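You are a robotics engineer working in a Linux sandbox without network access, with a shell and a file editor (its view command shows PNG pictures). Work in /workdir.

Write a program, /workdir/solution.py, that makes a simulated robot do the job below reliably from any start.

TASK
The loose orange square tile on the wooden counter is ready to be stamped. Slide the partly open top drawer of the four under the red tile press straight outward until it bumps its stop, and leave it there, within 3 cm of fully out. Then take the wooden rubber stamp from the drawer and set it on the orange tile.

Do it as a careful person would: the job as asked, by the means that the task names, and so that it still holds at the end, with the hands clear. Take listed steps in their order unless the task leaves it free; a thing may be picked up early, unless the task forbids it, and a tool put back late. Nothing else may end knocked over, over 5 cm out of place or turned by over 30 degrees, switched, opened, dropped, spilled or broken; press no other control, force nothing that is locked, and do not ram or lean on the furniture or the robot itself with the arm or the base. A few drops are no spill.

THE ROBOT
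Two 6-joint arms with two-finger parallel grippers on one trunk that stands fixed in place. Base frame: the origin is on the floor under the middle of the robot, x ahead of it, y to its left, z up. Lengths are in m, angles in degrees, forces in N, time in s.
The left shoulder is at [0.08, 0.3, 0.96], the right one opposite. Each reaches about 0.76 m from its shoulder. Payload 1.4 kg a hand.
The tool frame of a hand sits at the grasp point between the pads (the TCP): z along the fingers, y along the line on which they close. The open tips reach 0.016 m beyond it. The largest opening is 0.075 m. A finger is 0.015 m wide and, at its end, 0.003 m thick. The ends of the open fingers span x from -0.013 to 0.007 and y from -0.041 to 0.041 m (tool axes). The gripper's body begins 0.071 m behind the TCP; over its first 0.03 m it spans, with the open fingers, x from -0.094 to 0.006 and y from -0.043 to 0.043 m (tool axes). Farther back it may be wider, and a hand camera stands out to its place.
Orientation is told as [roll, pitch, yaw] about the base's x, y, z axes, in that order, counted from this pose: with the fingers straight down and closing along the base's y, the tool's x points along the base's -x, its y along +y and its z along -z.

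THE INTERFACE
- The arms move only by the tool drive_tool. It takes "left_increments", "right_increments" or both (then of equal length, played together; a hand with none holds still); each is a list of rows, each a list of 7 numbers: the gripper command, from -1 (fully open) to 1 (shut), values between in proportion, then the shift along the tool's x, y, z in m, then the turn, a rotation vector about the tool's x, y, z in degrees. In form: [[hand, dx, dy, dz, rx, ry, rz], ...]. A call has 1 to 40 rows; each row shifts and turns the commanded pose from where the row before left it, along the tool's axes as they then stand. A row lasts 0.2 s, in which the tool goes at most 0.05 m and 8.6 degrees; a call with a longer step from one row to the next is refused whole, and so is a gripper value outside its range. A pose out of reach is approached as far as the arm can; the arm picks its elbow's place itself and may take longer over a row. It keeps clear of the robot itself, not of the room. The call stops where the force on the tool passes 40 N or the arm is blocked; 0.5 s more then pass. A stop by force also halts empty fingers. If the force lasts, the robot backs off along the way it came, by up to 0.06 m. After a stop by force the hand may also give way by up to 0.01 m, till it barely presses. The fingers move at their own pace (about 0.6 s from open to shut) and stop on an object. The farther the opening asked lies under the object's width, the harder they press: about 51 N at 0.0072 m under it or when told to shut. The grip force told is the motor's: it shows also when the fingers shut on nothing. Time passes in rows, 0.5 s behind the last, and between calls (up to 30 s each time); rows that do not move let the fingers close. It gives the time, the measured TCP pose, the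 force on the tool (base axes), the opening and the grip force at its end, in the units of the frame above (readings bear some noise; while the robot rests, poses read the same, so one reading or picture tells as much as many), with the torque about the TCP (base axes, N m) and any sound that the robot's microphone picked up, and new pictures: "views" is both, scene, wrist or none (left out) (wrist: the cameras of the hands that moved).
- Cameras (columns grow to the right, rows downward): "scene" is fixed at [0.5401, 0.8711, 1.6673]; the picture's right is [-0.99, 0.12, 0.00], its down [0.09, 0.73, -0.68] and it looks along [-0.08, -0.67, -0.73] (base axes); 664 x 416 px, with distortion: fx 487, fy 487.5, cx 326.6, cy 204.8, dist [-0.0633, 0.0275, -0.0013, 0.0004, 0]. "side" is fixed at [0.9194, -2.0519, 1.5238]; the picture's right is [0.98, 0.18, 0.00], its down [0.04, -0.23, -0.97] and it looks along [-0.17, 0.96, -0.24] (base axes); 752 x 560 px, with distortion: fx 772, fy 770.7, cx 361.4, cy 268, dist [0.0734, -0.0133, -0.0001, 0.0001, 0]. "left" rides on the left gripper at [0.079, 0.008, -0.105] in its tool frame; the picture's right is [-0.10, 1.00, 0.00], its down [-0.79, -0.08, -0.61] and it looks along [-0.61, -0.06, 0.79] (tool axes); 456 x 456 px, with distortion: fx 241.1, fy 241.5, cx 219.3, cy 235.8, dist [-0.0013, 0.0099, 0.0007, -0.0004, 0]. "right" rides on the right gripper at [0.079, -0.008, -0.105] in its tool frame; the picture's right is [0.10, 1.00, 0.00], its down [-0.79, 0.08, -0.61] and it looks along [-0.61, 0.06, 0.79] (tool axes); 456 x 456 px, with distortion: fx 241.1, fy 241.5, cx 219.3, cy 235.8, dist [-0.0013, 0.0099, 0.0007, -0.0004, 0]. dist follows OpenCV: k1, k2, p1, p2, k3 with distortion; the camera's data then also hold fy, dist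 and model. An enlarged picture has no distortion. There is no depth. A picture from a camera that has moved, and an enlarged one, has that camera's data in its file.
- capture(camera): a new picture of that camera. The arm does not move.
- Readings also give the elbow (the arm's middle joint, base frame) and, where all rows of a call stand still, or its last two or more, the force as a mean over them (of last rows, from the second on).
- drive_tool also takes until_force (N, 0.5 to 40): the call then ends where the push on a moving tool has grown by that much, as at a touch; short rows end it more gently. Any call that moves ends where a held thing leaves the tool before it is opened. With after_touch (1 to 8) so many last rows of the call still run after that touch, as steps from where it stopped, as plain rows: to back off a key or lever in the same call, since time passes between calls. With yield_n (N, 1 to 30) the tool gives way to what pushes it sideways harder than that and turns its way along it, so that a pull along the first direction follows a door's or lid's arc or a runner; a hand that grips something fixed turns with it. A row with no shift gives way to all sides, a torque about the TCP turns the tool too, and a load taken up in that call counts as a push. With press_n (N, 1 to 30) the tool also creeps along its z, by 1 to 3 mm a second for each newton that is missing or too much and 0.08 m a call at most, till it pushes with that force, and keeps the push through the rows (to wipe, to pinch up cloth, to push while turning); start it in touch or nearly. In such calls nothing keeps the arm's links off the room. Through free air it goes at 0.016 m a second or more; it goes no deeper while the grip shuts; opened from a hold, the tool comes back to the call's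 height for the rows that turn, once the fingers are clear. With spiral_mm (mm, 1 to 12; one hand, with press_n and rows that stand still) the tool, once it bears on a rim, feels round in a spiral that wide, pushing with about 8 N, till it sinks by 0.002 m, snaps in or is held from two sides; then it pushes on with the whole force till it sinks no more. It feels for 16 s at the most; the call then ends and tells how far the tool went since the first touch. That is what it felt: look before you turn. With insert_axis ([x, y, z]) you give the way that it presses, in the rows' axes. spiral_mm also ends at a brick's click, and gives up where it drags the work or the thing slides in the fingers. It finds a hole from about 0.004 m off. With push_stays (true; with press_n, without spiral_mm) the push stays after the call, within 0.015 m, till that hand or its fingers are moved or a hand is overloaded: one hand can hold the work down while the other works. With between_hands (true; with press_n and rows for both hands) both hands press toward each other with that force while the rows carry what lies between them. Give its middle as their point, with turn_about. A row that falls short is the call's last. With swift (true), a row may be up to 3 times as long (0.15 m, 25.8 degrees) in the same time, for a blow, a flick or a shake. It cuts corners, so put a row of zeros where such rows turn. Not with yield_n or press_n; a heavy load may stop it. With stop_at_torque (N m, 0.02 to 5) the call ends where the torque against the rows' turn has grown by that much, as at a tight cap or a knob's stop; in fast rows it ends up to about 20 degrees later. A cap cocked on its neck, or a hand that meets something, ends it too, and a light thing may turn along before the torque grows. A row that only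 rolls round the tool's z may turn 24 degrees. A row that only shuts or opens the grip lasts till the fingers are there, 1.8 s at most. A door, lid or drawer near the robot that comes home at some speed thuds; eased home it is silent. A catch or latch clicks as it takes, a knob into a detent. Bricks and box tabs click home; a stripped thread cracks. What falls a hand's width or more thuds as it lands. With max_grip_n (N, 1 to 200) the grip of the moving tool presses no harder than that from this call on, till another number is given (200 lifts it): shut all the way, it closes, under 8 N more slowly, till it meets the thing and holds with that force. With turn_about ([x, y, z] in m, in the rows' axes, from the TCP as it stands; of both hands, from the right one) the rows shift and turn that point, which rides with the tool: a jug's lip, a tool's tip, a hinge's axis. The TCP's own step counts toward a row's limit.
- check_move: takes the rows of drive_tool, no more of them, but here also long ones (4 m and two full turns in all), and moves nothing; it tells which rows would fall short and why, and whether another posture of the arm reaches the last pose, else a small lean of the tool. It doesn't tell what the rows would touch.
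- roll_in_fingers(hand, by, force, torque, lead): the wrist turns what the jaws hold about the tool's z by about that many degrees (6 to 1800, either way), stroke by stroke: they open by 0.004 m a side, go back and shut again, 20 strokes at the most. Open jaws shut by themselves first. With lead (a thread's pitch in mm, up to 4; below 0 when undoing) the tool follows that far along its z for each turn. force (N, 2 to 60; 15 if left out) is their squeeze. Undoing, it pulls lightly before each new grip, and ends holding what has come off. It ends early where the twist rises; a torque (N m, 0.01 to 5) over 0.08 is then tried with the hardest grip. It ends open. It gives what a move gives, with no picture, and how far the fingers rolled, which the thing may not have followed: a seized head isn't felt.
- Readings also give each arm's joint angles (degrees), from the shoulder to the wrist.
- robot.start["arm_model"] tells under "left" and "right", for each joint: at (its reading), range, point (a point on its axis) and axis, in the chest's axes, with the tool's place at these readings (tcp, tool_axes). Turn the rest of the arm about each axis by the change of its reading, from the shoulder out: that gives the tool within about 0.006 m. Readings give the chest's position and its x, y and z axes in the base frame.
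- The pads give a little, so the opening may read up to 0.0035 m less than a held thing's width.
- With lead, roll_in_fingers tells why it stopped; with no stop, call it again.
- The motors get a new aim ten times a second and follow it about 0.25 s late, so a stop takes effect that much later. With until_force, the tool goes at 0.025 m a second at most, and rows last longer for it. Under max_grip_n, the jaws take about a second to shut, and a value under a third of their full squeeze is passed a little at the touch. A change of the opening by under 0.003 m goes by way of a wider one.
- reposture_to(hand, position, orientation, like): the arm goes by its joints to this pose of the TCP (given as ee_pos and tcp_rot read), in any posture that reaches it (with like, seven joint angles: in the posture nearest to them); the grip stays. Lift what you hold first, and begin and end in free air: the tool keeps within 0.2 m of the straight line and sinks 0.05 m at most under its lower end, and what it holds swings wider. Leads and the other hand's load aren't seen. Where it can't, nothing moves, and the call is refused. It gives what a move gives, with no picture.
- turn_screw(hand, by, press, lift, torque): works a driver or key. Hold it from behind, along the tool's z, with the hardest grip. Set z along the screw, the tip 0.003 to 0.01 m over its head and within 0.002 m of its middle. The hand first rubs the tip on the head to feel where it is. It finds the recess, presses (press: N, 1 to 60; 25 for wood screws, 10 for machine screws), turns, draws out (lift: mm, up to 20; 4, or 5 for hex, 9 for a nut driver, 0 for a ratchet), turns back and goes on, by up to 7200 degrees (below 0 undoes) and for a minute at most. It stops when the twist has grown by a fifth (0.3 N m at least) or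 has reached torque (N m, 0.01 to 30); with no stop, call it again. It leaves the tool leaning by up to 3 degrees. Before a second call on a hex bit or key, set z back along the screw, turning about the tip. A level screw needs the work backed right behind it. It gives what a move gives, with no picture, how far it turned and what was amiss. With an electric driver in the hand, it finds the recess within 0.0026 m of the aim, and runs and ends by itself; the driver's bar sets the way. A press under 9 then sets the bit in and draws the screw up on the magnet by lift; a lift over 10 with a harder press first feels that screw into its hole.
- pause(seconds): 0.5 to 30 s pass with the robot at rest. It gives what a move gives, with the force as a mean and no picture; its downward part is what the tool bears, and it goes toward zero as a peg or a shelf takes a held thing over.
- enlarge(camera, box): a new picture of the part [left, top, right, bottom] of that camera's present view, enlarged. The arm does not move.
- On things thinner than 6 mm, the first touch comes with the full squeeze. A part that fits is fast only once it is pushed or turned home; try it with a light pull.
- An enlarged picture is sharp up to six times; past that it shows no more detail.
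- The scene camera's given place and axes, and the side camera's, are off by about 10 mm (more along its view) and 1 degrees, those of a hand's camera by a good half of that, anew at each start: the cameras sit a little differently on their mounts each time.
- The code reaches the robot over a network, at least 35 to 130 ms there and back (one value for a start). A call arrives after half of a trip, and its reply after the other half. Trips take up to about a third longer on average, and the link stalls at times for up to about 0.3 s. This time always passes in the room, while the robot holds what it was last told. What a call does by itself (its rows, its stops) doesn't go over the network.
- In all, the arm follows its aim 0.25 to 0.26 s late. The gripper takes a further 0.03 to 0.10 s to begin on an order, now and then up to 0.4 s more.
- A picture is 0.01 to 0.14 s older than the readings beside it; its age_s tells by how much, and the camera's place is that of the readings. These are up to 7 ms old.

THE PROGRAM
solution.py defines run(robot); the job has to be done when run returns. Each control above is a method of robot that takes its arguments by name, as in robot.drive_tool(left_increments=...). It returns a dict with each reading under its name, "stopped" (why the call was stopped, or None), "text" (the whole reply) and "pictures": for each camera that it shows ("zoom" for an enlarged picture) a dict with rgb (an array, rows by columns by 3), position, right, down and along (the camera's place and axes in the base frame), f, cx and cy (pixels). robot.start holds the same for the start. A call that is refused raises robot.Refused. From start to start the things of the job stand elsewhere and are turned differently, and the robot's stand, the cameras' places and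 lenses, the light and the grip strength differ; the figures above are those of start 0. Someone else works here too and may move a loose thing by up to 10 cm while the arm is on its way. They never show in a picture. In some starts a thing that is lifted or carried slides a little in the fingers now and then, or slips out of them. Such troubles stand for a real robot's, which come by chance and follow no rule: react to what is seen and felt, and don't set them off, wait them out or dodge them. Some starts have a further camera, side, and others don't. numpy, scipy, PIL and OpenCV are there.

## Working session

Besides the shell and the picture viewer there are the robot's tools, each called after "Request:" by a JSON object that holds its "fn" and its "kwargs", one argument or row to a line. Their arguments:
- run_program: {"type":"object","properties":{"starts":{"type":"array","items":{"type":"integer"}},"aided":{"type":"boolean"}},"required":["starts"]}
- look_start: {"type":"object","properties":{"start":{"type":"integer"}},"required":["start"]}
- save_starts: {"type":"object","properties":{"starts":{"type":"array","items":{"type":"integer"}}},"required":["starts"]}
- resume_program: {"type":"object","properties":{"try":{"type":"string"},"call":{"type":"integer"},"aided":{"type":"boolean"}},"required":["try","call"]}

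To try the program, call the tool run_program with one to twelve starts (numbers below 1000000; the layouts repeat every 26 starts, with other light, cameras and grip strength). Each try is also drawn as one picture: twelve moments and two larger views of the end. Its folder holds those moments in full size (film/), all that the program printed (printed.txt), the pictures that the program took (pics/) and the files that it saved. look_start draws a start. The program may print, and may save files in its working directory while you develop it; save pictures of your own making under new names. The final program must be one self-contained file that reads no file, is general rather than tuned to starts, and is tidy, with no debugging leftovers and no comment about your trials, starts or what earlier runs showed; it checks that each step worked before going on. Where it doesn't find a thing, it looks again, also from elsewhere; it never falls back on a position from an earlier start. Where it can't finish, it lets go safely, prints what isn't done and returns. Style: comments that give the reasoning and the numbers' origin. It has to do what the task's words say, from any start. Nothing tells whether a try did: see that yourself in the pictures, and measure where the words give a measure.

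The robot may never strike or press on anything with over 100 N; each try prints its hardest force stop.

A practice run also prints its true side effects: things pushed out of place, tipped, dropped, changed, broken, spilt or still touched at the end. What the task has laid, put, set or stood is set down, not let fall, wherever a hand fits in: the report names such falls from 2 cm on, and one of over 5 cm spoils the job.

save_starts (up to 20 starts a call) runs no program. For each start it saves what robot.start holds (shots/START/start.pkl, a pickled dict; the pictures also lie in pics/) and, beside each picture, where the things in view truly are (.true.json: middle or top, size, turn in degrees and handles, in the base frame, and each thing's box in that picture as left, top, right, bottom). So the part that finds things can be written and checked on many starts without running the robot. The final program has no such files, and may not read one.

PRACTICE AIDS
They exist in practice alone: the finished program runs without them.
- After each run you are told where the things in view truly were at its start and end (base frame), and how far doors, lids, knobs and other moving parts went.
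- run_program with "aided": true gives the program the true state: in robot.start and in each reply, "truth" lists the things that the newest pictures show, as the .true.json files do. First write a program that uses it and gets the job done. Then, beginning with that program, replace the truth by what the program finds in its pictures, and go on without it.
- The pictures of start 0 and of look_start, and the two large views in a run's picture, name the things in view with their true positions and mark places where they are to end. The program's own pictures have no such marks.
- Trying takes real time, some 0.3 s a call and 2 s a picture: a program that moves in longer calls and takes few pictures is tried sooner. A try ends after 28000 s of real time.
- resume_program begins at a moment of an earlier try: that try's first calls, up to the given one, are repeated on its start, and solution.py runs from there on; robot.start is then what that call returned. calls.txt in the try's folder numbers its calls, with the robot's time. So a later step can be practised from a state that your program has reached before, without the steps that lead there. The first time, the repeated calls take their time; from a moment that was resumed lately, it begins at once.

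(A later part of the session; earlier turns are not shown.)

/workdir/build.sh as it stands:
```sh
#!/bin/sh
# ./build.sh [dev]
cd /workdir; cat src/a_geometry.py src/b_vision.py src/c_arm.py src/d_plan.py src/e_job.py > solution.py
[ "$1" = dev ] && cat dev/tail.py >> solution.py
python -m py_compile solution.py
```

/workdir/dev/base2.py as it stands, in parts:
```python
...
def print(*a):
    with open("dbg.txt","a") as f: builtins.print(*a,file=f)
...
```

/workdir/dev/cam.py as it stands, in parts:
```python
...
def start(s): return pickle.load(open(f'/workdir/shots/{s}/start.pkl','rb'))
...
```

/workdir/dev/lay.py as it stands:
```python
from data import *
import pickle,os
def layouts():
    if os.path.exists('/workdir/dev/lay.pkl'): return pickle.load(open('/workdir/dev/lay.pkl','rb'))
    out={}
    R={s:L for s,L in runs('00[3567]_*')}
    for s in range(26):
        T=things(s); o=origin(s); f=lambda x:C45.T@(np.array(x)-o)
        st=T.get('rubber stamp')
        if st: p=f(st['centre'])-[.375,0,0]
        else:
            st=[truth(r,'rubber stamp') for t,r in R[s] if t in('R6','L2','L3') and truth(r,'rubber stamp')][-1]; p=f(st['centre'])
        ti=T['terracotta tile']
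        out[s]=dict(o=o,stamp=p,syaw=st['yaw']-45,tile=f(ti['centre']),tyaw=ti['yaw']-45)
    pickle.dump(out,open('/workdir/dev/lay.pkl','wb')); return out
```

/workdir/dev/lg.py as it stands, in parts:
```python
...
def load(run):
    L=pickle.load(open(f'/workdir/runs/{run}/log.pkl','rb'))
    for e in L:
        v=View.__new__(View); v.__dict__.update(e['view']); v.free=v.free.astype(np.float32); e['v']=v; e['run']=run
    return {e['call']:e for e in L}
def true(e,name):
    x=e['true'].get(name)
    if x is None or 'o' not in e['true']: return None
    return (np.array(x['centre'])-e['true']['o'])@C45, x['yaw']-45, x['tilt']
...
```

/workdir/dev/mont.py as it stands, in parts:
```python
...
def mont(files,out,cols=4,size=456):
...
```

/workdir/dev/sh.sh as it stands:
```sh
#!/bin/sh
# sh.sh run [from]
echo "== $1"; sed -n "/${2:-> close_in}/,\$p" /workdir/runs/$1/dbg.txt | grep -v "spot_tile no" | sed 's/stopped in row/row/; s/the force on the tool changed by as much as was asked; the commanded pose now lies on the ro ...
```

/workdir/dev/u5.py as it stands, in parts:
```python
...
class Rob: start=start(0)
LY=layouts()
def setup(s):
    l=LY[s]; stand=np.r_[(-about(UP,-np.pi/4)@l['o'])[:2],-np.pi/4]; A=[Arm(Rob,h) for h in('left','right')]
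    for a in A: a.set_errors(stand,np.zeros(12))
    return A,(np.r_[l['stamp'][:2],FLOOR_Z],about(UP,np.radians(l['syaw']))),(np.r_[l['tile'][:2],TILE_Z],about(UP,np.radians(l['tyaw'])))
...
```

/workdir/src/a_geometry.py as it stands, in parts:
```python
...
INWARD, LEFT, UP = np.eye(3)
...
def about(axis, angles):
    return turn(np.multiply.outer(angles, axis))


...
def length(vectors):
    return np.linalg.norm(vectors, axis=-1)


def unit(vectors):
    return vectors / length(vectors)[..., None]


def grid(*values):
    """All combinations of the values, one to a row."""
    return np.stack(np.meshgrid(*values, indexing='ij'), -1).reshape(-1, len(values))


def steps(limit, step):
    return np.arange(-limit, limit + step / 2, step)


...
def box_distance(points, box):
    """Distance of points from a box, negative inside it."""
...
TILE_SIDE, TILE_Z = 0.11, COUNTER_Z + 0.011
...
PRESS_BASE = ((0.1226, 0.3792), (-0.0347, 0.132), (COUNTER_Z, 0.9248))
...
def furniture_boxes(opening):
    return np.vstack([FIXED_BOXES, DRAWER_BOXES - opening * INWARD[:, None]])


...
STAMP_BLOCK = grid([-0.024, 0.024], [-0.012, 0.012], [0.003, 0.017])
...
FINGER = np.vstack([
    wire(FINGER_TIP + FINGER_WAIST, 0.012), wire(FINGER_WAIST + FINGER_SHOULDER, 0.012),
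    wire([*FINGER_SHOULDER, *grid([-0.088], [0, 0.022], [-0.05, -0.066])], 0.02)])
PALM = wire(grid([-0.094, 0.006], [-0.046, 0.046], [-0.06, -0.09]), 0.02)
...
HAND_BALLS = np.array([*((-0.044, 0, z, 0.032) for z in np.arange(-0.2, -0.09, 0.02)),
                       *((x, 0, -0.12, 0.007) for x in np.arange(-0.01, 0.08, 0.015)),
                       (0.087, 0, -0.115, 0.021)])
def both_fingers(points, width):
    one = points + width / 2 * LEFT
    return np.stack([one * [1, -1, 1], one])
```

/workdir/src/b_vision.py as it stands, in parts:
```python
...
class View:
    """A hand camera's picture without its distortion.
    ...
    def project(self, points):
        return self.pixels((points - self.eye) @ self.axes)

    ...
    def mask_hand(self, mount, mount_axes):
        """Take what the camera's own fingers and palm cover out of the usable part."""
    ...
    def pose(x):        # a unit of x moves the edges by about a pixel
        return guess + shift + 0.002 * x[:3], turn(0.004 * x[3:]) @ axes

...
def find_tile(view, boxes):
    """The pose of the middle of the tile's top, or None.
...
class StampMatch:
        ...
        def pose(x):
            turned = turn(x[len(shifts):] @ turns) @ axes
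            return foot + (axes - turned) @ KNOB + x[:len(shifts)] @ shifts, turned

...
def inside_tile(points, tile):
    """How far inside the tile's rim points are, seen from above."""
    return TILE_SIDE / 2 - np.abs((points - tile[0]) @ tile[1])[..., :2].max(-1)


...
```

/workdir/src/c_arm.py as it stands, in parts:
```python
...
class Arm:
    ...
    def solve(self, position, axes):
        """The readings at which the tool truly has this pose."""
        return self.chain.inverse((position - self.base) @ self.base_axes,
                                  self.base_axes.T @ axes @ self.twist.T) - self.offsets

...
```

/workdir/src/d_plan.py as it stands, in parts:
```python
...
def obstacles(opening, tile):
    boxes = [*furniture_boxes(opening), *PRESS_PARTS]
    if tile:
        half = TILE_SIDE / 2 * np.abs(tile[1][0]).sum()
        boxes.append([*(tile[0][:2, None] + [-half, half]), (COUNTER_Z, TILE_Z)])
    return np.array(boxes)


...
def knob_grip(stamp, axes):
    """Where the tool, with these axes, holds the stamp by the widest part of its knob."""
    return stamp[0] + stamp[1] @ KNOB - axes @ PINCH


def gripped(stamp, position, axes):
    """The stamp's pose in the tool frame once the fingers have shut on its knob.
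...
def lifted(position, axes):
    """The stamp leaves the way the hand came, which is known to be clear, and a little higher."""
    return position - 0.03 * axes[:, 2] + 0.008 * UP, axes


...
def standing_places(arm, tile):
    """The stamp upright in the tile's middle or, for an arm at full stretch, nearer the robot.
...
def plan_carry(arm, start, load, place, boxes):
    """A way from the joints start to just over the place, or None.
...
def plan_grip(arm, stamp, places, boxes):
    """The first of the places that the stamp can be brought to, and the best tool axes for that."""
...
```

Request:
{"fn": "run_program", "kwargs": {
  "starts": [18,2,25,11,4,24],
  "aided": true
}}

```text
start 18: the program ran to its end; ended at 186 s after 103 calls; force stops 0; side effects: none; picture: runs/028_start18/film.png
truly, at the start (base frame, m): top counter drawer middle [0.819, 0.277, 0.779], slid to 0.1 (shut 0.0, open 0.475); terracotta tile middle [0.62, 0.366, 0.915], turned -170.0 degrees; pointed wooden modelling tool middle [0.696, 0.296, 0.762], turned 47.0 degrees; slant-end wooden modelling tool middle [0.738, 0.253, 0.762], turned 49.0 degrees
truly, at the end (base frame, m): top counter drawer middle [0.554, 0.012, 0.779], slid to 0.475 (shut 0.0, open 0.475); rubber stamp middle [0.622, 0.365, 0.956], turned 113.0 degrees; terracotta tile middle [0.621, 0.366, 0.915], turned -170.0 degrees; press ram middle [0.82, 0.354, 1.048], slid to -0.0 (shut 0.0, open 0.05); press lever middle [0.916, 0.342, 1.218], turned to -0.0 degrees (shut 0.0, open 100.0); round-end wooden modelling tool middle [0.388, 0.073, 0.762], turned 45.0 degrees
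truly, parts that move: top counter drawer slides from 0 (shut) to 475 (open) mm: 100 at the start, 100 to 475 on the way, 475 at the end; press ram slides from 0 (shut) to 50 (open) mm: -0 at the start, -0 to -0 on the way, -0 at the end; second counter drawer slides from 0 (shut) to 475 (open) mm: 0 at the start, 0 to 0 on the way, 0 at the end; press lever turns from 0 (shut) to 100 (open) degrees: -0 at the start, -0 to -0 on the way, -0 at the end
The drawer is out at its stop and the stamp stands on the tile.

start 2: the program ran to its end; ended at 205 s after 105 calls; force stops 0; side effects: none; picture: runs/028_start2/film.png
truly, at the start (base frame, m): top counter drawer middle [0.784, 0.171, 0.779], slid to 0.1 (shut 0.0, open 0.475); rubber stamp middle [0.936, 0.357, 0.795], turned -31.0 degrees; terracotta tile middle [0.616, 0.206, 0.915], turned 138.0 degrees; press ram middle [0.785, 0.247, 1.048], slid to -0.0 (shut 0.0, open 0.05)
truly, at the end (base frame, m): top counter drawer middle [0.519, -0.094, 0.779], slid to 0.4749 (shut 0.0, open 0.475); rubber stamp middle [0.622, 0.207, 0.956], turned -18.0 degrees; terracotta tile middle [0.617, 0.207, 0.915], turned 138.0 degrees; press ram middle [0.785, 0.247, 1.048], slid to -0.0 (shut 0.0, open 0.05); round-end wooden modelling tool middle [0.475, 0.089, 0.762], turned 45.0 degrees; pointed wooden modelling tool middle [0.518, 0.047, 0.762], turned 47.0 degrees; press lever middle [0.88, 0.236, 1.218], turned to -0.0 degrees (shut 0.0, open 100.0); pencil middle [0.53, -0.153, 0.763], turned 48.0 degrees; slant-end wooden modelling tool middle [0.56, 0.004, 0.762], turned 49.0 degrees; ruler middle [0.636, -0.175, 0.761], turned 45.0 degrees
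truly, parts that move: top counter drawer slides from 0 (shut) to 475 (open) mm: 100 at the start, 100 to 475 on the way, 474.9 at the end; press ram slides from 0 (shut) to 50 (open) mm: -0 at the start, -0 to -0 on the way, -0 at the end; second counter drawer slides from 0 (shut) to 475 (open) mm: 0 at the start, 0 to 0 on the way, 0 at the end; third counter drawer slides from 0 (shut) to 475 (open) mm: 0 at the start, 0 to 0 on the way, 0 at the end; press lever turns from 0 (shut) to 100 (open) degrees: -0 at the start, -0 to -0 on the way, -0 at the end
The drawer is out at its stop and the stamp stands on the tile.

start 25: the program ran to its end; ended at 295 s after 138 calls; force stops 0; side effects: none; picture: runs/028_start25/film.png
truly, at the start (base frame, m): top counter drawer middle [0.89, 0.207, 0.779], slid to 0.1 (shut 0.0, open 0.475); rubber stamp middle [1.015, 0.305, 0.795], turned 37.0 degrees; terracotta tile middle [0.675, 0.318, 0.915], turned -48.0 degrees
truly, at the end (base frame, m): top counter drawer middle [0.625, -0.058, 0.779], slid to 0.475 (shut 0.0, open 0.475); rubber stamp middle [0.676, 0.314, 0.956], turned 103.0 degrees; terracotta tile middle [0.675, 0.318, 0.915], turned -49.0 degrees; press ram middle [0.891, 0.283, 1.048], slid to -0.0 (shut 0.0, open 0.05); round-end wooden modelling tool middle [0.465, 0.008, 0.762], turned 45.0 degrees; pointed wooden modelling tool middle [0.508, -0.034, 0.762], turned 47.0 degrees; slant-end wooden modelling tool middle [0.55, -0.076, 0.762], turned 49.0 degrees
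truly, parts that move: top counter drawer slides from 0 (shut) to 475 (open) mm: 100 at the start, 100 to 475 on the way, 475 at the end; press ram slides from 0 (shut) to 50 (open) mm: -0 at the start, -0 to -0 on the way, -0 at the end; second counter drawer slides from 0 (shut) to 475 (open) mm: 0 at the start, 0 to 0 on the way, 0 at the end; press lever turns from 0 (shut) to 100 (open) degrees: -0 at the start, -0 to -0 on the way, -0 at the end; third counter drawer slides from 0 (shut) to 475 (open) mm: 0 at the start, 0 to 0 on the way, 0 at the end
The drawer is out at its stop and the stamp stands on the tile.

start 11: the program ran to its end; ended at 191 s after 103 calls; force stops 0; side effects: none; picture: runs/028_start11/film.png
truly, at the start (base frame, m): top counter drawer middle [0.784, 0.242, 0.779], slid to 0.1 (shut 0.0, open 0.475); terracotta tile middle [0.665, 0.424, 0.915], turned 158.0 degrees; round-end wooden modelling tool middle [0.678, 0.299, 0.762], turned 45.0 degrees; pointed wooden modelling tool middle [0.721, 0.257, 0.762], turned 47.0 degrees; slant-end wooden modelling tool middle [0.763, 0.214, 0.762], turned 49.0 degrees; press ram middle [0.785, 0.318, 1.048], slid to -0.0 (shut 0.0, open 0.05); pencil middle [0.795, 0.182, 0.763], turned 48.0 degrees
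truly, at the end (base frame, m): top counter drawer middle [0.519, -0.023, 0.779], slid to 0.475 (shut 0.0, open 0.475); rubber stamp middle [0.661, 0.424, 0.956], turned 87.0 degrees; terracotta tile middle [0.666, 0.425, 0.915], turned 158.0 degrees; press ram middle [0.785, 0.318, 1.048], slid to -0.0 (shut 0.0, open 0.05); press lever middle [0.88, 0.307, 1.218], turned to -0.0 degrees (shut 0.0, open 100.0); pencil middle [0.53, -0.083, 0.763], turned 48.0 degrees
truly, parts that move: top counter drawer slides from 0 (shut) to 475 (open) mm: 100 at the start, 100 to 475 on the way, 475 at the end; press ram slides from 0 (shut) to 50 (open) mm: -0 at the start, -0 to -0 on the way, -0 at the end; second counter drawer slides from 0 (shut) to 475 (open) mm: 0 at the start, 0 to 0 on the way, 0 at the end; press lever turns from 0 (shut) to 100 (open) degrees: -0 at the start, -0 to -0 on the way, -0 at the end
The drawer is out at its stop and the stamp stands on the tile.

start 4: the program ran to its end; ended at 311 s after 159 calls; force stops 1, the hardest at 40 N; side effects: spare tool was pushed out of place; picture: runs/028_start4/film.png
truly, at the start (base frame, m): top counter drawer middle [0.819, 0.207, 0.779], slid to 0.1 (shut 0.0, open 0.475); terracotta tile middle [0.638, 0.324, 0.915], turned 72.0 degrees; small ring mould middle [0.759, 0.331, 0.632], turned 45.0 degrees
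truly, at the end (base frame, m): top counter drawer middle [0.555, -0.058, 0.779], slid to 0.4738 (shut 0.0, open 0.475); rubber stamp middle [0.638, 0.328, 0.956], turned 161.0 degrees; terracotta tile middle [0.639, 0.325, 0.915], turned 72.0 degrees; press ram middle [0.82, 0.283, 1.048], slid to -0.0 (shut 0.0, open 0.05); round-end wooden modelling tool middle [0.519, 0.133, 0.762], turned 45.0 degrees; pointed wooden modelling tool middle [0.562, 0.091, 0.762], turned 47.0 degrees; press lever middle [0.916, 0.271, 1.218], turned to -0.0 degrees (shut 0.0, open 100.0); slant-end wooden modelling tool middle [0.624, 0.027, 0.762], turned 146.0 degrees; pencil middle [0.566, -0.118, 0.763], turned 47.0 degrees
truly, parts that move: top counter drawer slides from 0 (shut) to 475 (open) mm: 100 at the start, 99.9 to 475 on the way, 473.8 at the end; press ram slides from 0 (shut) to 50 (open) mm: -0 at the start, -0 to -0 on the way, -0 at the end; second counter drawer slides from 0 (shut) to 475 (open) mm: 0 at the start, 0 to 0 on the way, 0 at the end; press lever turns from 0 (shut) to 100 (open) degrees: -0 at the start, -0 to -0 on the way, -0 at the end; third counter drawer slides from 0 (shut) to 475 (open) mm: 0 at the start, 0 to 0 on the way, 0 at the end
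The drawer is out at its stop and the stamp stands on the tile.

start 24: the program ran to its end; ended at 188 s after 103 calls; force stops 0; side effects: none; picture: runs/028_start24/film.png
truly, at the start (base frame, m): top counter drawer middle [0.819, 0.136, 0.779], slid to 0.1 (shut 0.0, open 0.475); rubber stamp middle [0.885, 0.316, 0.795], turned -63.0 degrees; terracotta tile middle [0.625, 0.198, 0.915], turned 100.0 degrees; round-end wooden modelling tool middle [0.73, 0.274, 0.762], turned 45.0 degrees; pointed wooden modelling tool middle [0.773, 0.231, 0.762], turned 47.0 degrees
truly, at the end (base frame, m): top counter drawer middle [0.554, -0.129, 0.779], slid to 0.4748 (shut 0.0, open 0.475); rubber stamp middle [0.624, 0.194, 0.956], turned -55.0 degrees; terracotta tile middle [0.626, 0.198, 0.915], turned 100.0 degrees; press ram middle [0.82, 0.212, 1.048], slid to -0.0 (shut 0.0, open 0.05); pencil middle [0.565, -0.189, 0.763], turned 48.0 degrees; round-end wooden modelling tool middle [0.465, 0.009, 0.762], turned 45.0 degrees; press lever middle [0.916, 0.2, 1.218], turned to -0.0 degrees (shut 0.0, open 100.0); pointed wooden modelling tool middle [0.508, -0.034, 0.762], turned 47.0 degrees
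truly, parts that move: top counter drawer slides from 0 (shut) to 475 (open) mm: 100 at the start, 99.9 to 475 on the way, 474.8 at the end; press ram slides from 0 (shut) to 50 (open) mm: -0 at the start, -0 to -0 on the way, -0 at the end; second counter drawer slides from 0 (shut) to 475 (open) mm: 0 at the start, 0 to 0 on the way, 0 at the end; third counter drawer slides from 0 (shut) to 475 (open) mm: 0 at the start, 0 to 0 on the way, 0 at the end; press lever turns from 0 (shut) to 100 (open) degrees: -0 at the start, -0 to -0 on the way, -0 at the end
The drawer is out at its stop and the stamp stands on the tile.
```

```bash
cd /workdir; dev/sh.sh 028_start4 'STALE' 160 | grep -v "spot_tile\|look r\|look l\|> seek\|> leave" | head -64; dev/sh.sh 028_start25 'STALE' 150 | grep -v "spot_tile\|look r\|look l\|> seek\|> leave\|settle" | head -50
```

```text
== 028_start4
 69.4 STALE tile [0.146 0.232 0.921] [0.1 0.21 0.921] stamp [-0.058 0.032 0.759] [0.005 0.003 0.759] True
 69.4 > close_in
 71.8 plan_grip to [0.146 0.232 0.921] 72 az -10 dip 35 roll -0 slant 0 gap 0.030 q [ 30. 73. 37. 35. 136. 50.] 
 76.8 spot_stamp True ov 0.85 mid [0.006 0.004 0.794] tilt 0 yaw 66 TRUE [0.003 0.006 0.795] yaw -111.0 tilt 0 
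 76.8 plan_grip to [0.146 0.232 0.921] 72 az -25 dip 40 roll 142 slant 28 gap 0.014 q [ 27. 81. 31. 25. 123. -108.] 
 87.3 spot_stamp True ov 0.91 mid [0.004 0.008 0.794] tilt 0 yaw 70 TRUE [0.003 0.006 0.795] yaw -111.0 tilt 0 
 91.2 settle l err [ 0.8 -1. 0.1] mm 0.1 deg 
 92.3 spot_stamp True ov 0.90 mid [0.003 0.009 0.794] tilt 0 yaw 71 TRUE [0.003 0.006 0.795] yaw -111.0 tilt 0 
 99.5 settle l err [ 0.4 2.8 -3.9] mm 1.0 deg 
101.0 open_to l 0.0251 at [0.003 0.011 0.822] az -25 dip 40 roll 142 slant 28 
105.4 haul held True w 0.0251 ov 0.95 mid [-0.017 0.02 0.808] tilt 5 yaw 71 TRUE [-0.015 0.025 0.804] yaw -112.0 tilt 8 
105.4 > carry_to_tile
116.3 haul held True w 0.0251 ov 0.82 mid [0.14 0.226 0.992] tilt 2 yaw 95 TRUE [0.139 0.233 0.984] yaw -88.0 tilt 4 
122.8 haul held True w 0.0251 ov 0.91 mid [0.077 0.234 1.039] tilt 0 yaw 95 TRUE [0.077 0.241 1.029] yaw -88.0 tilt 2 
127.4 haul held True w 0.0251 ov 0.96 mid [0.099 0.207 0.99 ] tilt 1 yaw 95 TRUE [0.099 0.214 0.981] yaw -88.0 tilt 3 
127.4 FORCED put back
127.4 > put_back
148.6 > lower
151.8 settle l err [-0.1 -1.6 1.6] mm 0.6 deg 
155.5 touch_down -> [0.004 0.011 0.828] F [-8.1, 2.7, 5.0] TRUE [0.009 0.014 0.799] yaw -113.0 tilt 10 | time_s: 155.5 left_ee_pos: [0.7079, 0.1153, 0.8319] lef
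170.4 spot_stamp True ov 0.87 mid [-0.033 0.028 0.773] tilt 90 yaw -120 TRUE [-0.034 0.032 0.775] yaw -120.0 tilt 86 
174.6 spot_stamp True ov 0.88 mid [-0.033 0.027 0.773] tilt 90 yaw -119 TRUE [-0.034 0.032 0.775] yaw -120.0 tilt 86 
174.6 > close_in
176.9 plan_grip to [0.098 0.209 0.921] 72 az -30 dip 45 roll 0 slant 0 gap 0.007 q [ 25. 65. 58. 15. 115. 29.] 
182.3 spot_stamp True ov 0.90 mid [-0.033 0.025 0.773] tilt 90 yaw -121 TRUE [-0.034 0.032 0.775] yaw -120.0 tilt 86 
184.2 settle l err [-0.5 -2.4 1.7] mm 0.4 deg 
185.3 spot_stamp True ov 0.85 mid [-0.033 0.029 0.773] tilt 90 yaw -122 TRUE [-0.034 0.032 0.775] yaw -120.0 tilt 86 
192.2 settle l err [ 0.7 -1.9 2.6] mm 0.7 deg 
194.1 open_to l 0.0250 at [-0.051 0.044 0.776] az -29 dip 45 roll 0 slant 0 
198.2 haul held True w 0.0250 ov 0.83 mid [-0.052 0.049 0.774] tilt 87 yaw -124 TRUE [-0.053 0.054 0.776] yaw -124.0 tilt 84 
198.2 > carry_to_tile
210.5 STOP call 109 row 11 (left hand): the force on the tool passed its limit at 40 N (the readings are from after the stop); the commanded pose is now the me 
210.5 follow l #108 err [ 2. 5. -5. -1. 2. -1.] margin 4 end [-18. 57. 31. 74. 46. 114.]
212.7 haul held False w 0.0250 ov 0.59 mid [0.093 0.199 0.972] tilt 1 yaw -12 TRUE [0.095 0.204 0.969] yaw -11.0 tilt 4 
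212.7 > put_back
230.1 > lower
232.1 settle l err [-1.1 0.7 -2.9] mm 0.3 deg 
235.9 touch_down -> [-0.053 0.036 0.778] F [-1.5, 0.2, 3.0] TRUE [-0.031 0.024 0.775] yaw -126.0 tilt 87 | time_s: 235.9 left_ee_pos: [0.6591, 0.09, 0.7872] lef
244.3 spot_stamp True ov 0.87 mid [-0.029 0.022 0.773] tilt 90 yaw -126 TRUE [-0.03 0.023 0.773] yaw -125.0 tilt 89 
244.3 > close_in
246.6 plan_grip to [0.103 0.206 0.921] 72 az -20 dip 45 roll 0 slant 0 gap 0.007 q [ 25. 73. 42. 28. 122. 39.] 
251.2 spot_stamp True ov 0.91 mid [-0.029 0.022 0.773] tilt 90 yaw -126 TRUE [-0.03 0.023 0.773] yaw -125.0 tilt 89 
253.4 settle l err [ 0.2 0.3 -1.4] mm 0.6 deg 
254.4 spot_stamp True ov 0.90 mid [-0.024 0.023 0.773] tilt 90 yaw -127 TRUE [-0.03 0.023 0.773] yaw -125.0 tilt 89 
261.7 settle l err [-0.5 -2.7 3.2] mm 0.7 deg 
263.1 open_to l 0.0251 at [-0.042 0.041 0.776] az -19 dip 45 roll 1 slant 1 
267.3 haul held True w 0.0249 ov 0.92 mid [-0.039 0.042 0.775] tilt 88 yaw -126 TRUE [-0.038 0.04 0.774] yaw -128.0 tilt 88 
267.3 > carry_to_tile
283.8 follow l #143 err [-0. 2. -5. 4. -1. -0.] margin 2 end [ 12. 55. 37. 63. 131. -99.]
286.0 haul held True w 0.0249 ov 0.89 mid [0.1 0.203 0.99 ] tilt 2 yaw 115 TRUE [0.098 0.211 0.986] yaw 116.0 tilt 3 
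286.0 > lower
291.4 settle l err [-1. 0.4 -1.7] mm 0.3 deg 
295.2 touch_down -> [0.098 0.211 0.984] F [6.5, -1.9, 2.8] TRUE [0.104 0.214 0.957] yaw 116.0 tilt 1 | time_s: 295.2 left_ee_pos: [0.6372, 0.3238, 0.9835] left_
296.3 > put_back
308.4 spot_stamp True ov 0.92 mid [0.105 0.211 0.957] tilt 0 yaw 113 TRUE [0.103 0.214 0.956] yaw 116.0 tilt 0 
== 028_start25
 71.0 STALE tile [0.046 0.183 0.921] [0.074 0.228 0.921] stamp [-0.02 0.049 0.759] [-0.071 -0.025 0.759] True
 71.0 > close_in
 73.4 plan_grip to [0.046 0.183 0.921] 72 az -15 dip 25 roll -38 slant -33 gap 0.021 q [ 22. 78. 38. 10. 135. 68.] 
 79.6 spot_stamp True ov 0.81 mid [-0.068 -0.025 0.794] tilt 0 yaw 174 TRUE [-0.071 -0.019 0.795] yaw -8.0 tilt 0 
 79.6 plan_grip to [0.046 0.183 0.921] 72 az -80 dip 25 roll 37 slant 33 gap 0.021 q [ 19. 83. 32. 1. 75. -42.] 
 88.3 spot_stamp True ov 0.82 mid [-0.071 -0.028 0.794] tilt 0 yaw 174 TRUE [-0.071 -0.019 0.795] yaw -8.0 tilt 0 
 93.2 spot_stamp True ov 0.82 mid [-0.071 -0.028 0.794] tilt 0 yaw 169 TRUE [-0.071 -0.019 0.795] yaw -8.0 tilt 0 
 99.2 open_to l 0.0246 at [-0.07 -0.024 0.817] az -80 dip 25 roll 37 slant 33 
105.4 haul held True w 0.0246 ov 0.83 mid [-0.082 0.009 0.803] tilt 19 yaw 170 TRUE [-0.084 0.011 0.801] yaw -6.0 tilt 17 
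105.4 > carry_to_tile
113.7 haul held True w 0.0246 ov 0.83 mid [0.04 0.184 0.99 ] tilt 2 yaw -174 TRUE [0.042 0.186 0.992] yaw 9.0 tilt 7 
119.5 haul held True w 0.0246 ov 0.83 mid [-0.018 0.183 1.033] tilt 1 yaw -179 TRUE [-0.018 0.188 1.034] yaw 4.0 tilt 5 
125.3 haul held True w 0.0246 ov 0.82 mid [0.042 0.25 1.038] tilt 1 yaw -171 TRUE [0.043 0.255 1.039] yaw 13.0 tilt 6 
132.3 haul held True w 0.0246 ov 0.81 mid [0.047 0.117 1.042] tilt 0 yaw -160 TRUE [0.047 0.122 1.043] yaw 23.0 tilt 5 
138.1 haul held True w 0.0246 ov 0.71 mid [0.114 0.178 1.027] tilt 1 yaw -151 TRUE [0.112 0.182 1.029] yaw 33.0 tilt 5 
146.2 haul held True w 0.0246 ov 0.84 mid [-0.051 0.286 1.042] tilt 0 yaw 171 TRUE [-0.05 0.291 1.043] yaw -6.0 tilt 6 
153.2 haul held True w 0.0246 ov 0.84 mid [-0.054 0.085 1.038] tilt 1 yaw 180 TRUE [-0.054 0.09 1.037] yaw 3.0 tilt 5 
153.2 FORCED put back
153.2 > put_back
213.9 > lower
224.0 touch_down -> [-0.069 -0.027 0.814] F [-3.0, 1.0, 3.1] TRUE [-0.067 -0.023 0.801] yaw -5.0 tilt 20 | time_s: 224.0 left_ee_pos: [0.7552, 0.036, 
237.1 spot_stamp True ov 0.89 mid [-0.063 -0.016 0.794] tilt 0 yaw 35 TRUE [-0.063 -0.012 0.795] yaw 34.0 tilt 0 
237.1 > close_in
239.5 plan_grip to [0.046 0.183 0.921] 72 az -45 dip 25 roll -38 slant -33 gap 0.021 q [ 22. 82. 32. 2. 109. 50.] 
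244.3 spot_stamp True ov 0.83 mid [-0.061 -0.014 0.794] tilt 0 yaw 37 TRUE [-0.063 -0.012 0.795] yaw 34.0 tilt 0 
247.9 spot_stamp True ov 0.85 mid [-0.062 -0.011 0.794] tilt 0 yaw 37 TRUE [-0.063 -0.012 0.795] yaw 34.0 tilt 0 
258.0 open_to l 0.0250 at [-0.061 -0.011 0.821] az -44 dip 23 roll -38 slant -34 
263.8 haul held True w 0.0250 ov 0.85 mid [-0.085 0.008 0.799] tilt 13 yaw 37 TRUE [-0.084 0.011 0.8 ] yaw 35.0 tilt 13 
263.8 > carry_to_tile
273.4 haul held True w 0.0248 ov 0.77 mid [0.039 0.179 0.991] tilt 2 yaw 54 TRUE [0.039 0.18 0.994] yaw 52.0 tilt 3 
278.4 haul held True w 0.0248 ov 0.86 mid [0.066 0.228 0.984] tilt 0 yaw 60 TRUE [0.068 0.23 0.987] yaw 58.0 tilt 1 
278.4 > lower
284.6 touch_down -> [0.063 0.227 0.974] F [-0.4, -0.3, 1.9] TRUE [0.069 0.228 0.958] yaw 58.0 tilt 3 | time_s: 284.6 left_ee_pos: [0.677, 0.3168, 0.97
285.7 > put_back
292.9 spot_stamp True ov 0.89 mid [0.069 0.226 0.957] tilt 0 yaw 59 TRUE [0.07 0.227 0.956] yaw 58.0 tilt 0 
```

```bash
cd /workdir; ./build.sh; cd dev; python - <<'E'
from w6 import *
L=load('028_start25'); ims=[]
for c,e in L.items():
    if e['load'] is not None and len(ims)<8:
        v=e['v']; im=bgr(v).copy(); t=true(e,'terracotta tile')
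        cv2.putText(im,'%d eye z %.3f'%(c,v.eye[2]),(5,450),0,.7,(0,255,0),2); ims.append(im)
        print(c,v.eye,find_tile(v,furniture_boxes(e['opening'])) is not None)
mont(ims,'v.png',4,300)
E
ls ../runs/028_start4/film
```

```text
55 [-0.052  0.129  0.811] False
59 [0.038 0.307 0.974] False
63 [-0.009  0.306  1.022] False
67 [0.032 0.373 1.024] False
71 [0.014 0.236 1.03 ] False
75 [0.062 0.29  1.016] False
79 [-0.021  0.405  1.03 ] False
83 [-0.043  0.207  1.025] False
00_0s.png
01_18s.png
02_44s.png
03_61s.png
04_86s.png
05_103s.png
06_120s.png
07_147s.png
08_181s.png
09_224s.png
10_265s.png
11_311s.png
```

View /workdir/dev/v.png

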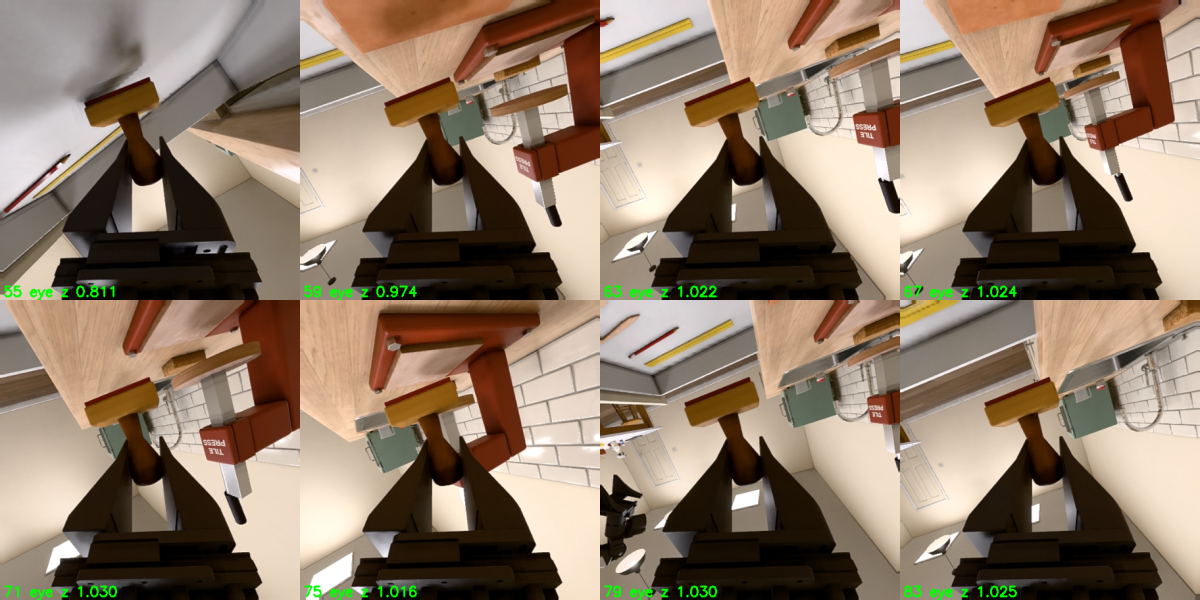

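```bash
cd /workdir/dev; cat > a6.py <<'E'
"""moved tile: which lookouts find it (synthetic pictures)"""
from u5 import *
import pickle
def shot(L,q,load,t2,B):
    v=View(Rob.start['pictures']['left'],.025); p,R=L.pose(q); v.eye,v.axes=p+R@L.mount,R@L.mount_axes; v.mask_hand(L.mount,L.mount_axes)
    rays=v.rays(np.indices(v.size).T.astype(float))@v.axes.T; k=(v.eye[2]-TILE_Z)/np.maximum(-rays[...,2:],1e-6)
    im=np.where((inside_tile(v.eye+k*rays,t2)>0)[...,None],[225,145,95],[228,190,152]).astype(np.uint8)
    st=(p+R@load[0],R@load[1]); cv2.fillConvexPoly(im,cv2.convexHull(v.project(st[0]+STAMP_BLOCK@st[1].T).astype(np.int32)),(170,120,45))
    v.rgb=im; t=find_tile(v,furniture_boxes(.475)); return t is not None and length(t[0]-t2[0])<.015
CAND=[(b,s,z) for b in (-.07,0,.08,.15) for s in (-.08,0,.08) for z in (0,.06) if (b,s,z)!=(0,0,0)]
OLD=[(-0.07, 0), (0, 0.07), (0, -0.07), (0.07, 0), (-0.1, 0.1), (-0.1, -0.1)]
out=[]
for s in list(LY)[int(sys.argv[1])::2]:
    (L,R),stamp,tile=setup(s); B=obstacles(.475,tile)
    place,ax=plan_grip(L,stamp,standing_places(L,tile)[:-1],B)
    p=knob_grip(stamp,ax); load=gripped(stamp,p,ax); q=plan_carry(L,L.solve(*lifted(p,ax)),load,place,B)[-1]
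    back=-unit(L.pose(q)[1][:,2]*[1,1,0]); side=np.cross(UP,back); Q={}
    def reach(key):
        if key not in Q:
            o=np.array([*key,.05]) if len(key)==2 else key[0]*back+key[1]*side+key[2]*UP
            path=plan_carry(L,q,load,(place[0]+o,place[1]),B); Q[key]=None if path is None else path[-1]
        return Q[key]
    rng=np.random.default_rng(s); n=0; home=shot(L,q,load,tile,B); miss=0
    while n<8:
        d=rng.uniform(.03,.1)*about(UP,rng.uniform(0,6.28))@INWARD; t2=(tile[0]+d,tile[1])
        c=t2[0]+grid(steps(.055,.011),steps(.055,.011),[-.005])@t2[1].T
        if t2[0][0]<.03 or t2[0][1]>.25 or box_distance(c,PRESS_BASE).min()<0.002: continue
        n+=1
        if shot(L,q,load,t2,B): continue
        miss+=1; out.append((s,{k for k in CAND+OLD if reach(k) is not None and shot(L,reach(k),load,t2,B)}))
    print(s,home,miss,end='; ',flush=True); pickle.dump(out,open('/tmp/a6_%s.pkl'%sys.argv[1],'wb'))
E
(timeout 560 python a6.py 0 > /tmp/y0.txt 2>&1 & timeout 560 python a6.py 1 > /tmp/y1.txt 2>&1; wait; cat /tmp/y0.txt; echo; cat /tmp/y1.txt; echo)
python - <<'E'
import pickle
D=pickle.load(open('/tmp/a6_0.pkl','rb'))+pickle.load(open('/tmp/a6_1.pkl','rb'))
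print(len(D),'old finds',sum(any(len(k)==2 for k in f) for s,f in D),'any new',sum(any(len(k)==3 for k in f) for s,f in D))
left=D
for _ in range(6):
    ks={k for s,f in left for k in f if len(k)==3}
    if not ks: break
    k=max(ks,key=lambda k:sum(k in f for s,f in left)); left=[e for e in left if k not in e[1]]; print(k,len(left))
print([s for s,f in left])
E
```

```text
0 True 2; 2 True 0; 4 True 4; 6 True 1; 8 True 2; 10 True 1; 12 True 0; 14 True 3; 16 True 1; 18 True 0; 20 True 0; 22 True 0; 24 True 0; 
1 True 2; 3 True 2; 5 True 0; 7 True 1; 9 True 1; 11 True 4; 13 True 0; 15 True 1; 17 True 0; 19 True 6; 21 True 3; 23 True 0; 25 True 4; 
38 old finds 27 any new 37
(0.08, 0, 0) 16
(0, -0.08, 0) 2
(-0.07, -0.08, 0) 1
[15]
```

```bash
cd /workdir/dev; cat > a7.py <<'E'
from w6 import *
M=pickle.load(open('/workdir/runs/028_start4/mov.pkl','rb')); L=load('028_start4')
m=[m for m in M if m['call']==108][0]; print(len(m['rows']),m['stopped'],np.degrees(m['q0']).round(),np.degrees(m['q1']).round(),np.degrees(m['path'][-1]).round())
e=[e for c,e in L.items() if c>109][0]; p,R=e['pose']; print('tcp',p,'z',R[:,2],'x',R[:,0],'y',R[:,1],'eye',e['v'].eye,'tile',e['tile'][0])
for nm,P in (('palm',PALM),('finger',both_fingers(FINGER,.025).reshape(-1,3))):
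    W=p+P@R.T; print(nm,'lowest',W[W[:,2].argmin()],[round(float(box_distance(W,b).min()),3) for b in obstacles(.475,e['tile'])])
W=p+HAND_BALLS[:,:3]@R.T; print('balls',[round(float((box_distance(W,b)-HAND_BALLS[:,3]).min()),3) for b in obstacles(.475,e['tile'])])
cv2.imwrite('v.png',bgr(e['v']))
E
python a7.py; grep -n "STOP" ../runs/028_start4/dbg.txt | tail -1 | cut -c150-400
```

```text
53 stopped in row 11 (left hand): the force on the tool passed its limit at 40 N (the readings are from after the stop); the commanded pose is now the measured one [ 25.  59.  68.  14. 116.  30.] [-16.  61.  25.  73.  48. 113.] [-18.  57.  31.  74.  46. 114.]
tcp [0.095 0.202 0.996] z [-0.16  -0.673 -0.723] x [-0.119 -0.713  0.69 ] y [-0.98   0.197  0.034] eye [0.097 0.219 1.125] tile [0.098 0.209 0.921]
palm lowest [0.161 0.3   0.972] [0.065, 0.151, 0.155, 0.214, 0.245, 0.515, 0.103, 0.504, 0.164, 0.496, 0.163, 0.234, 0.144, 0.123, 0.148, 0.054]
finger lowest [0.147 0.292 0.97 ] [0.061, 0.083, 0.151, 0.22, 0.242, 0.457, 0.099, 0.511, 0.145, 0.429, 0.144, 0.223, 0.079, 0.081, 0.121, 0.049]
balls [0.097, 0.171, 0.133, 0.229, 0.278, 0.524, 0.135, 0.531, 0.187, 0.508, 0.184, 0.26, 0.168, 0.153, 0.129, 0.086]
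mmanded pose is now the me [[5.8, 1.4, -0.3]]
```

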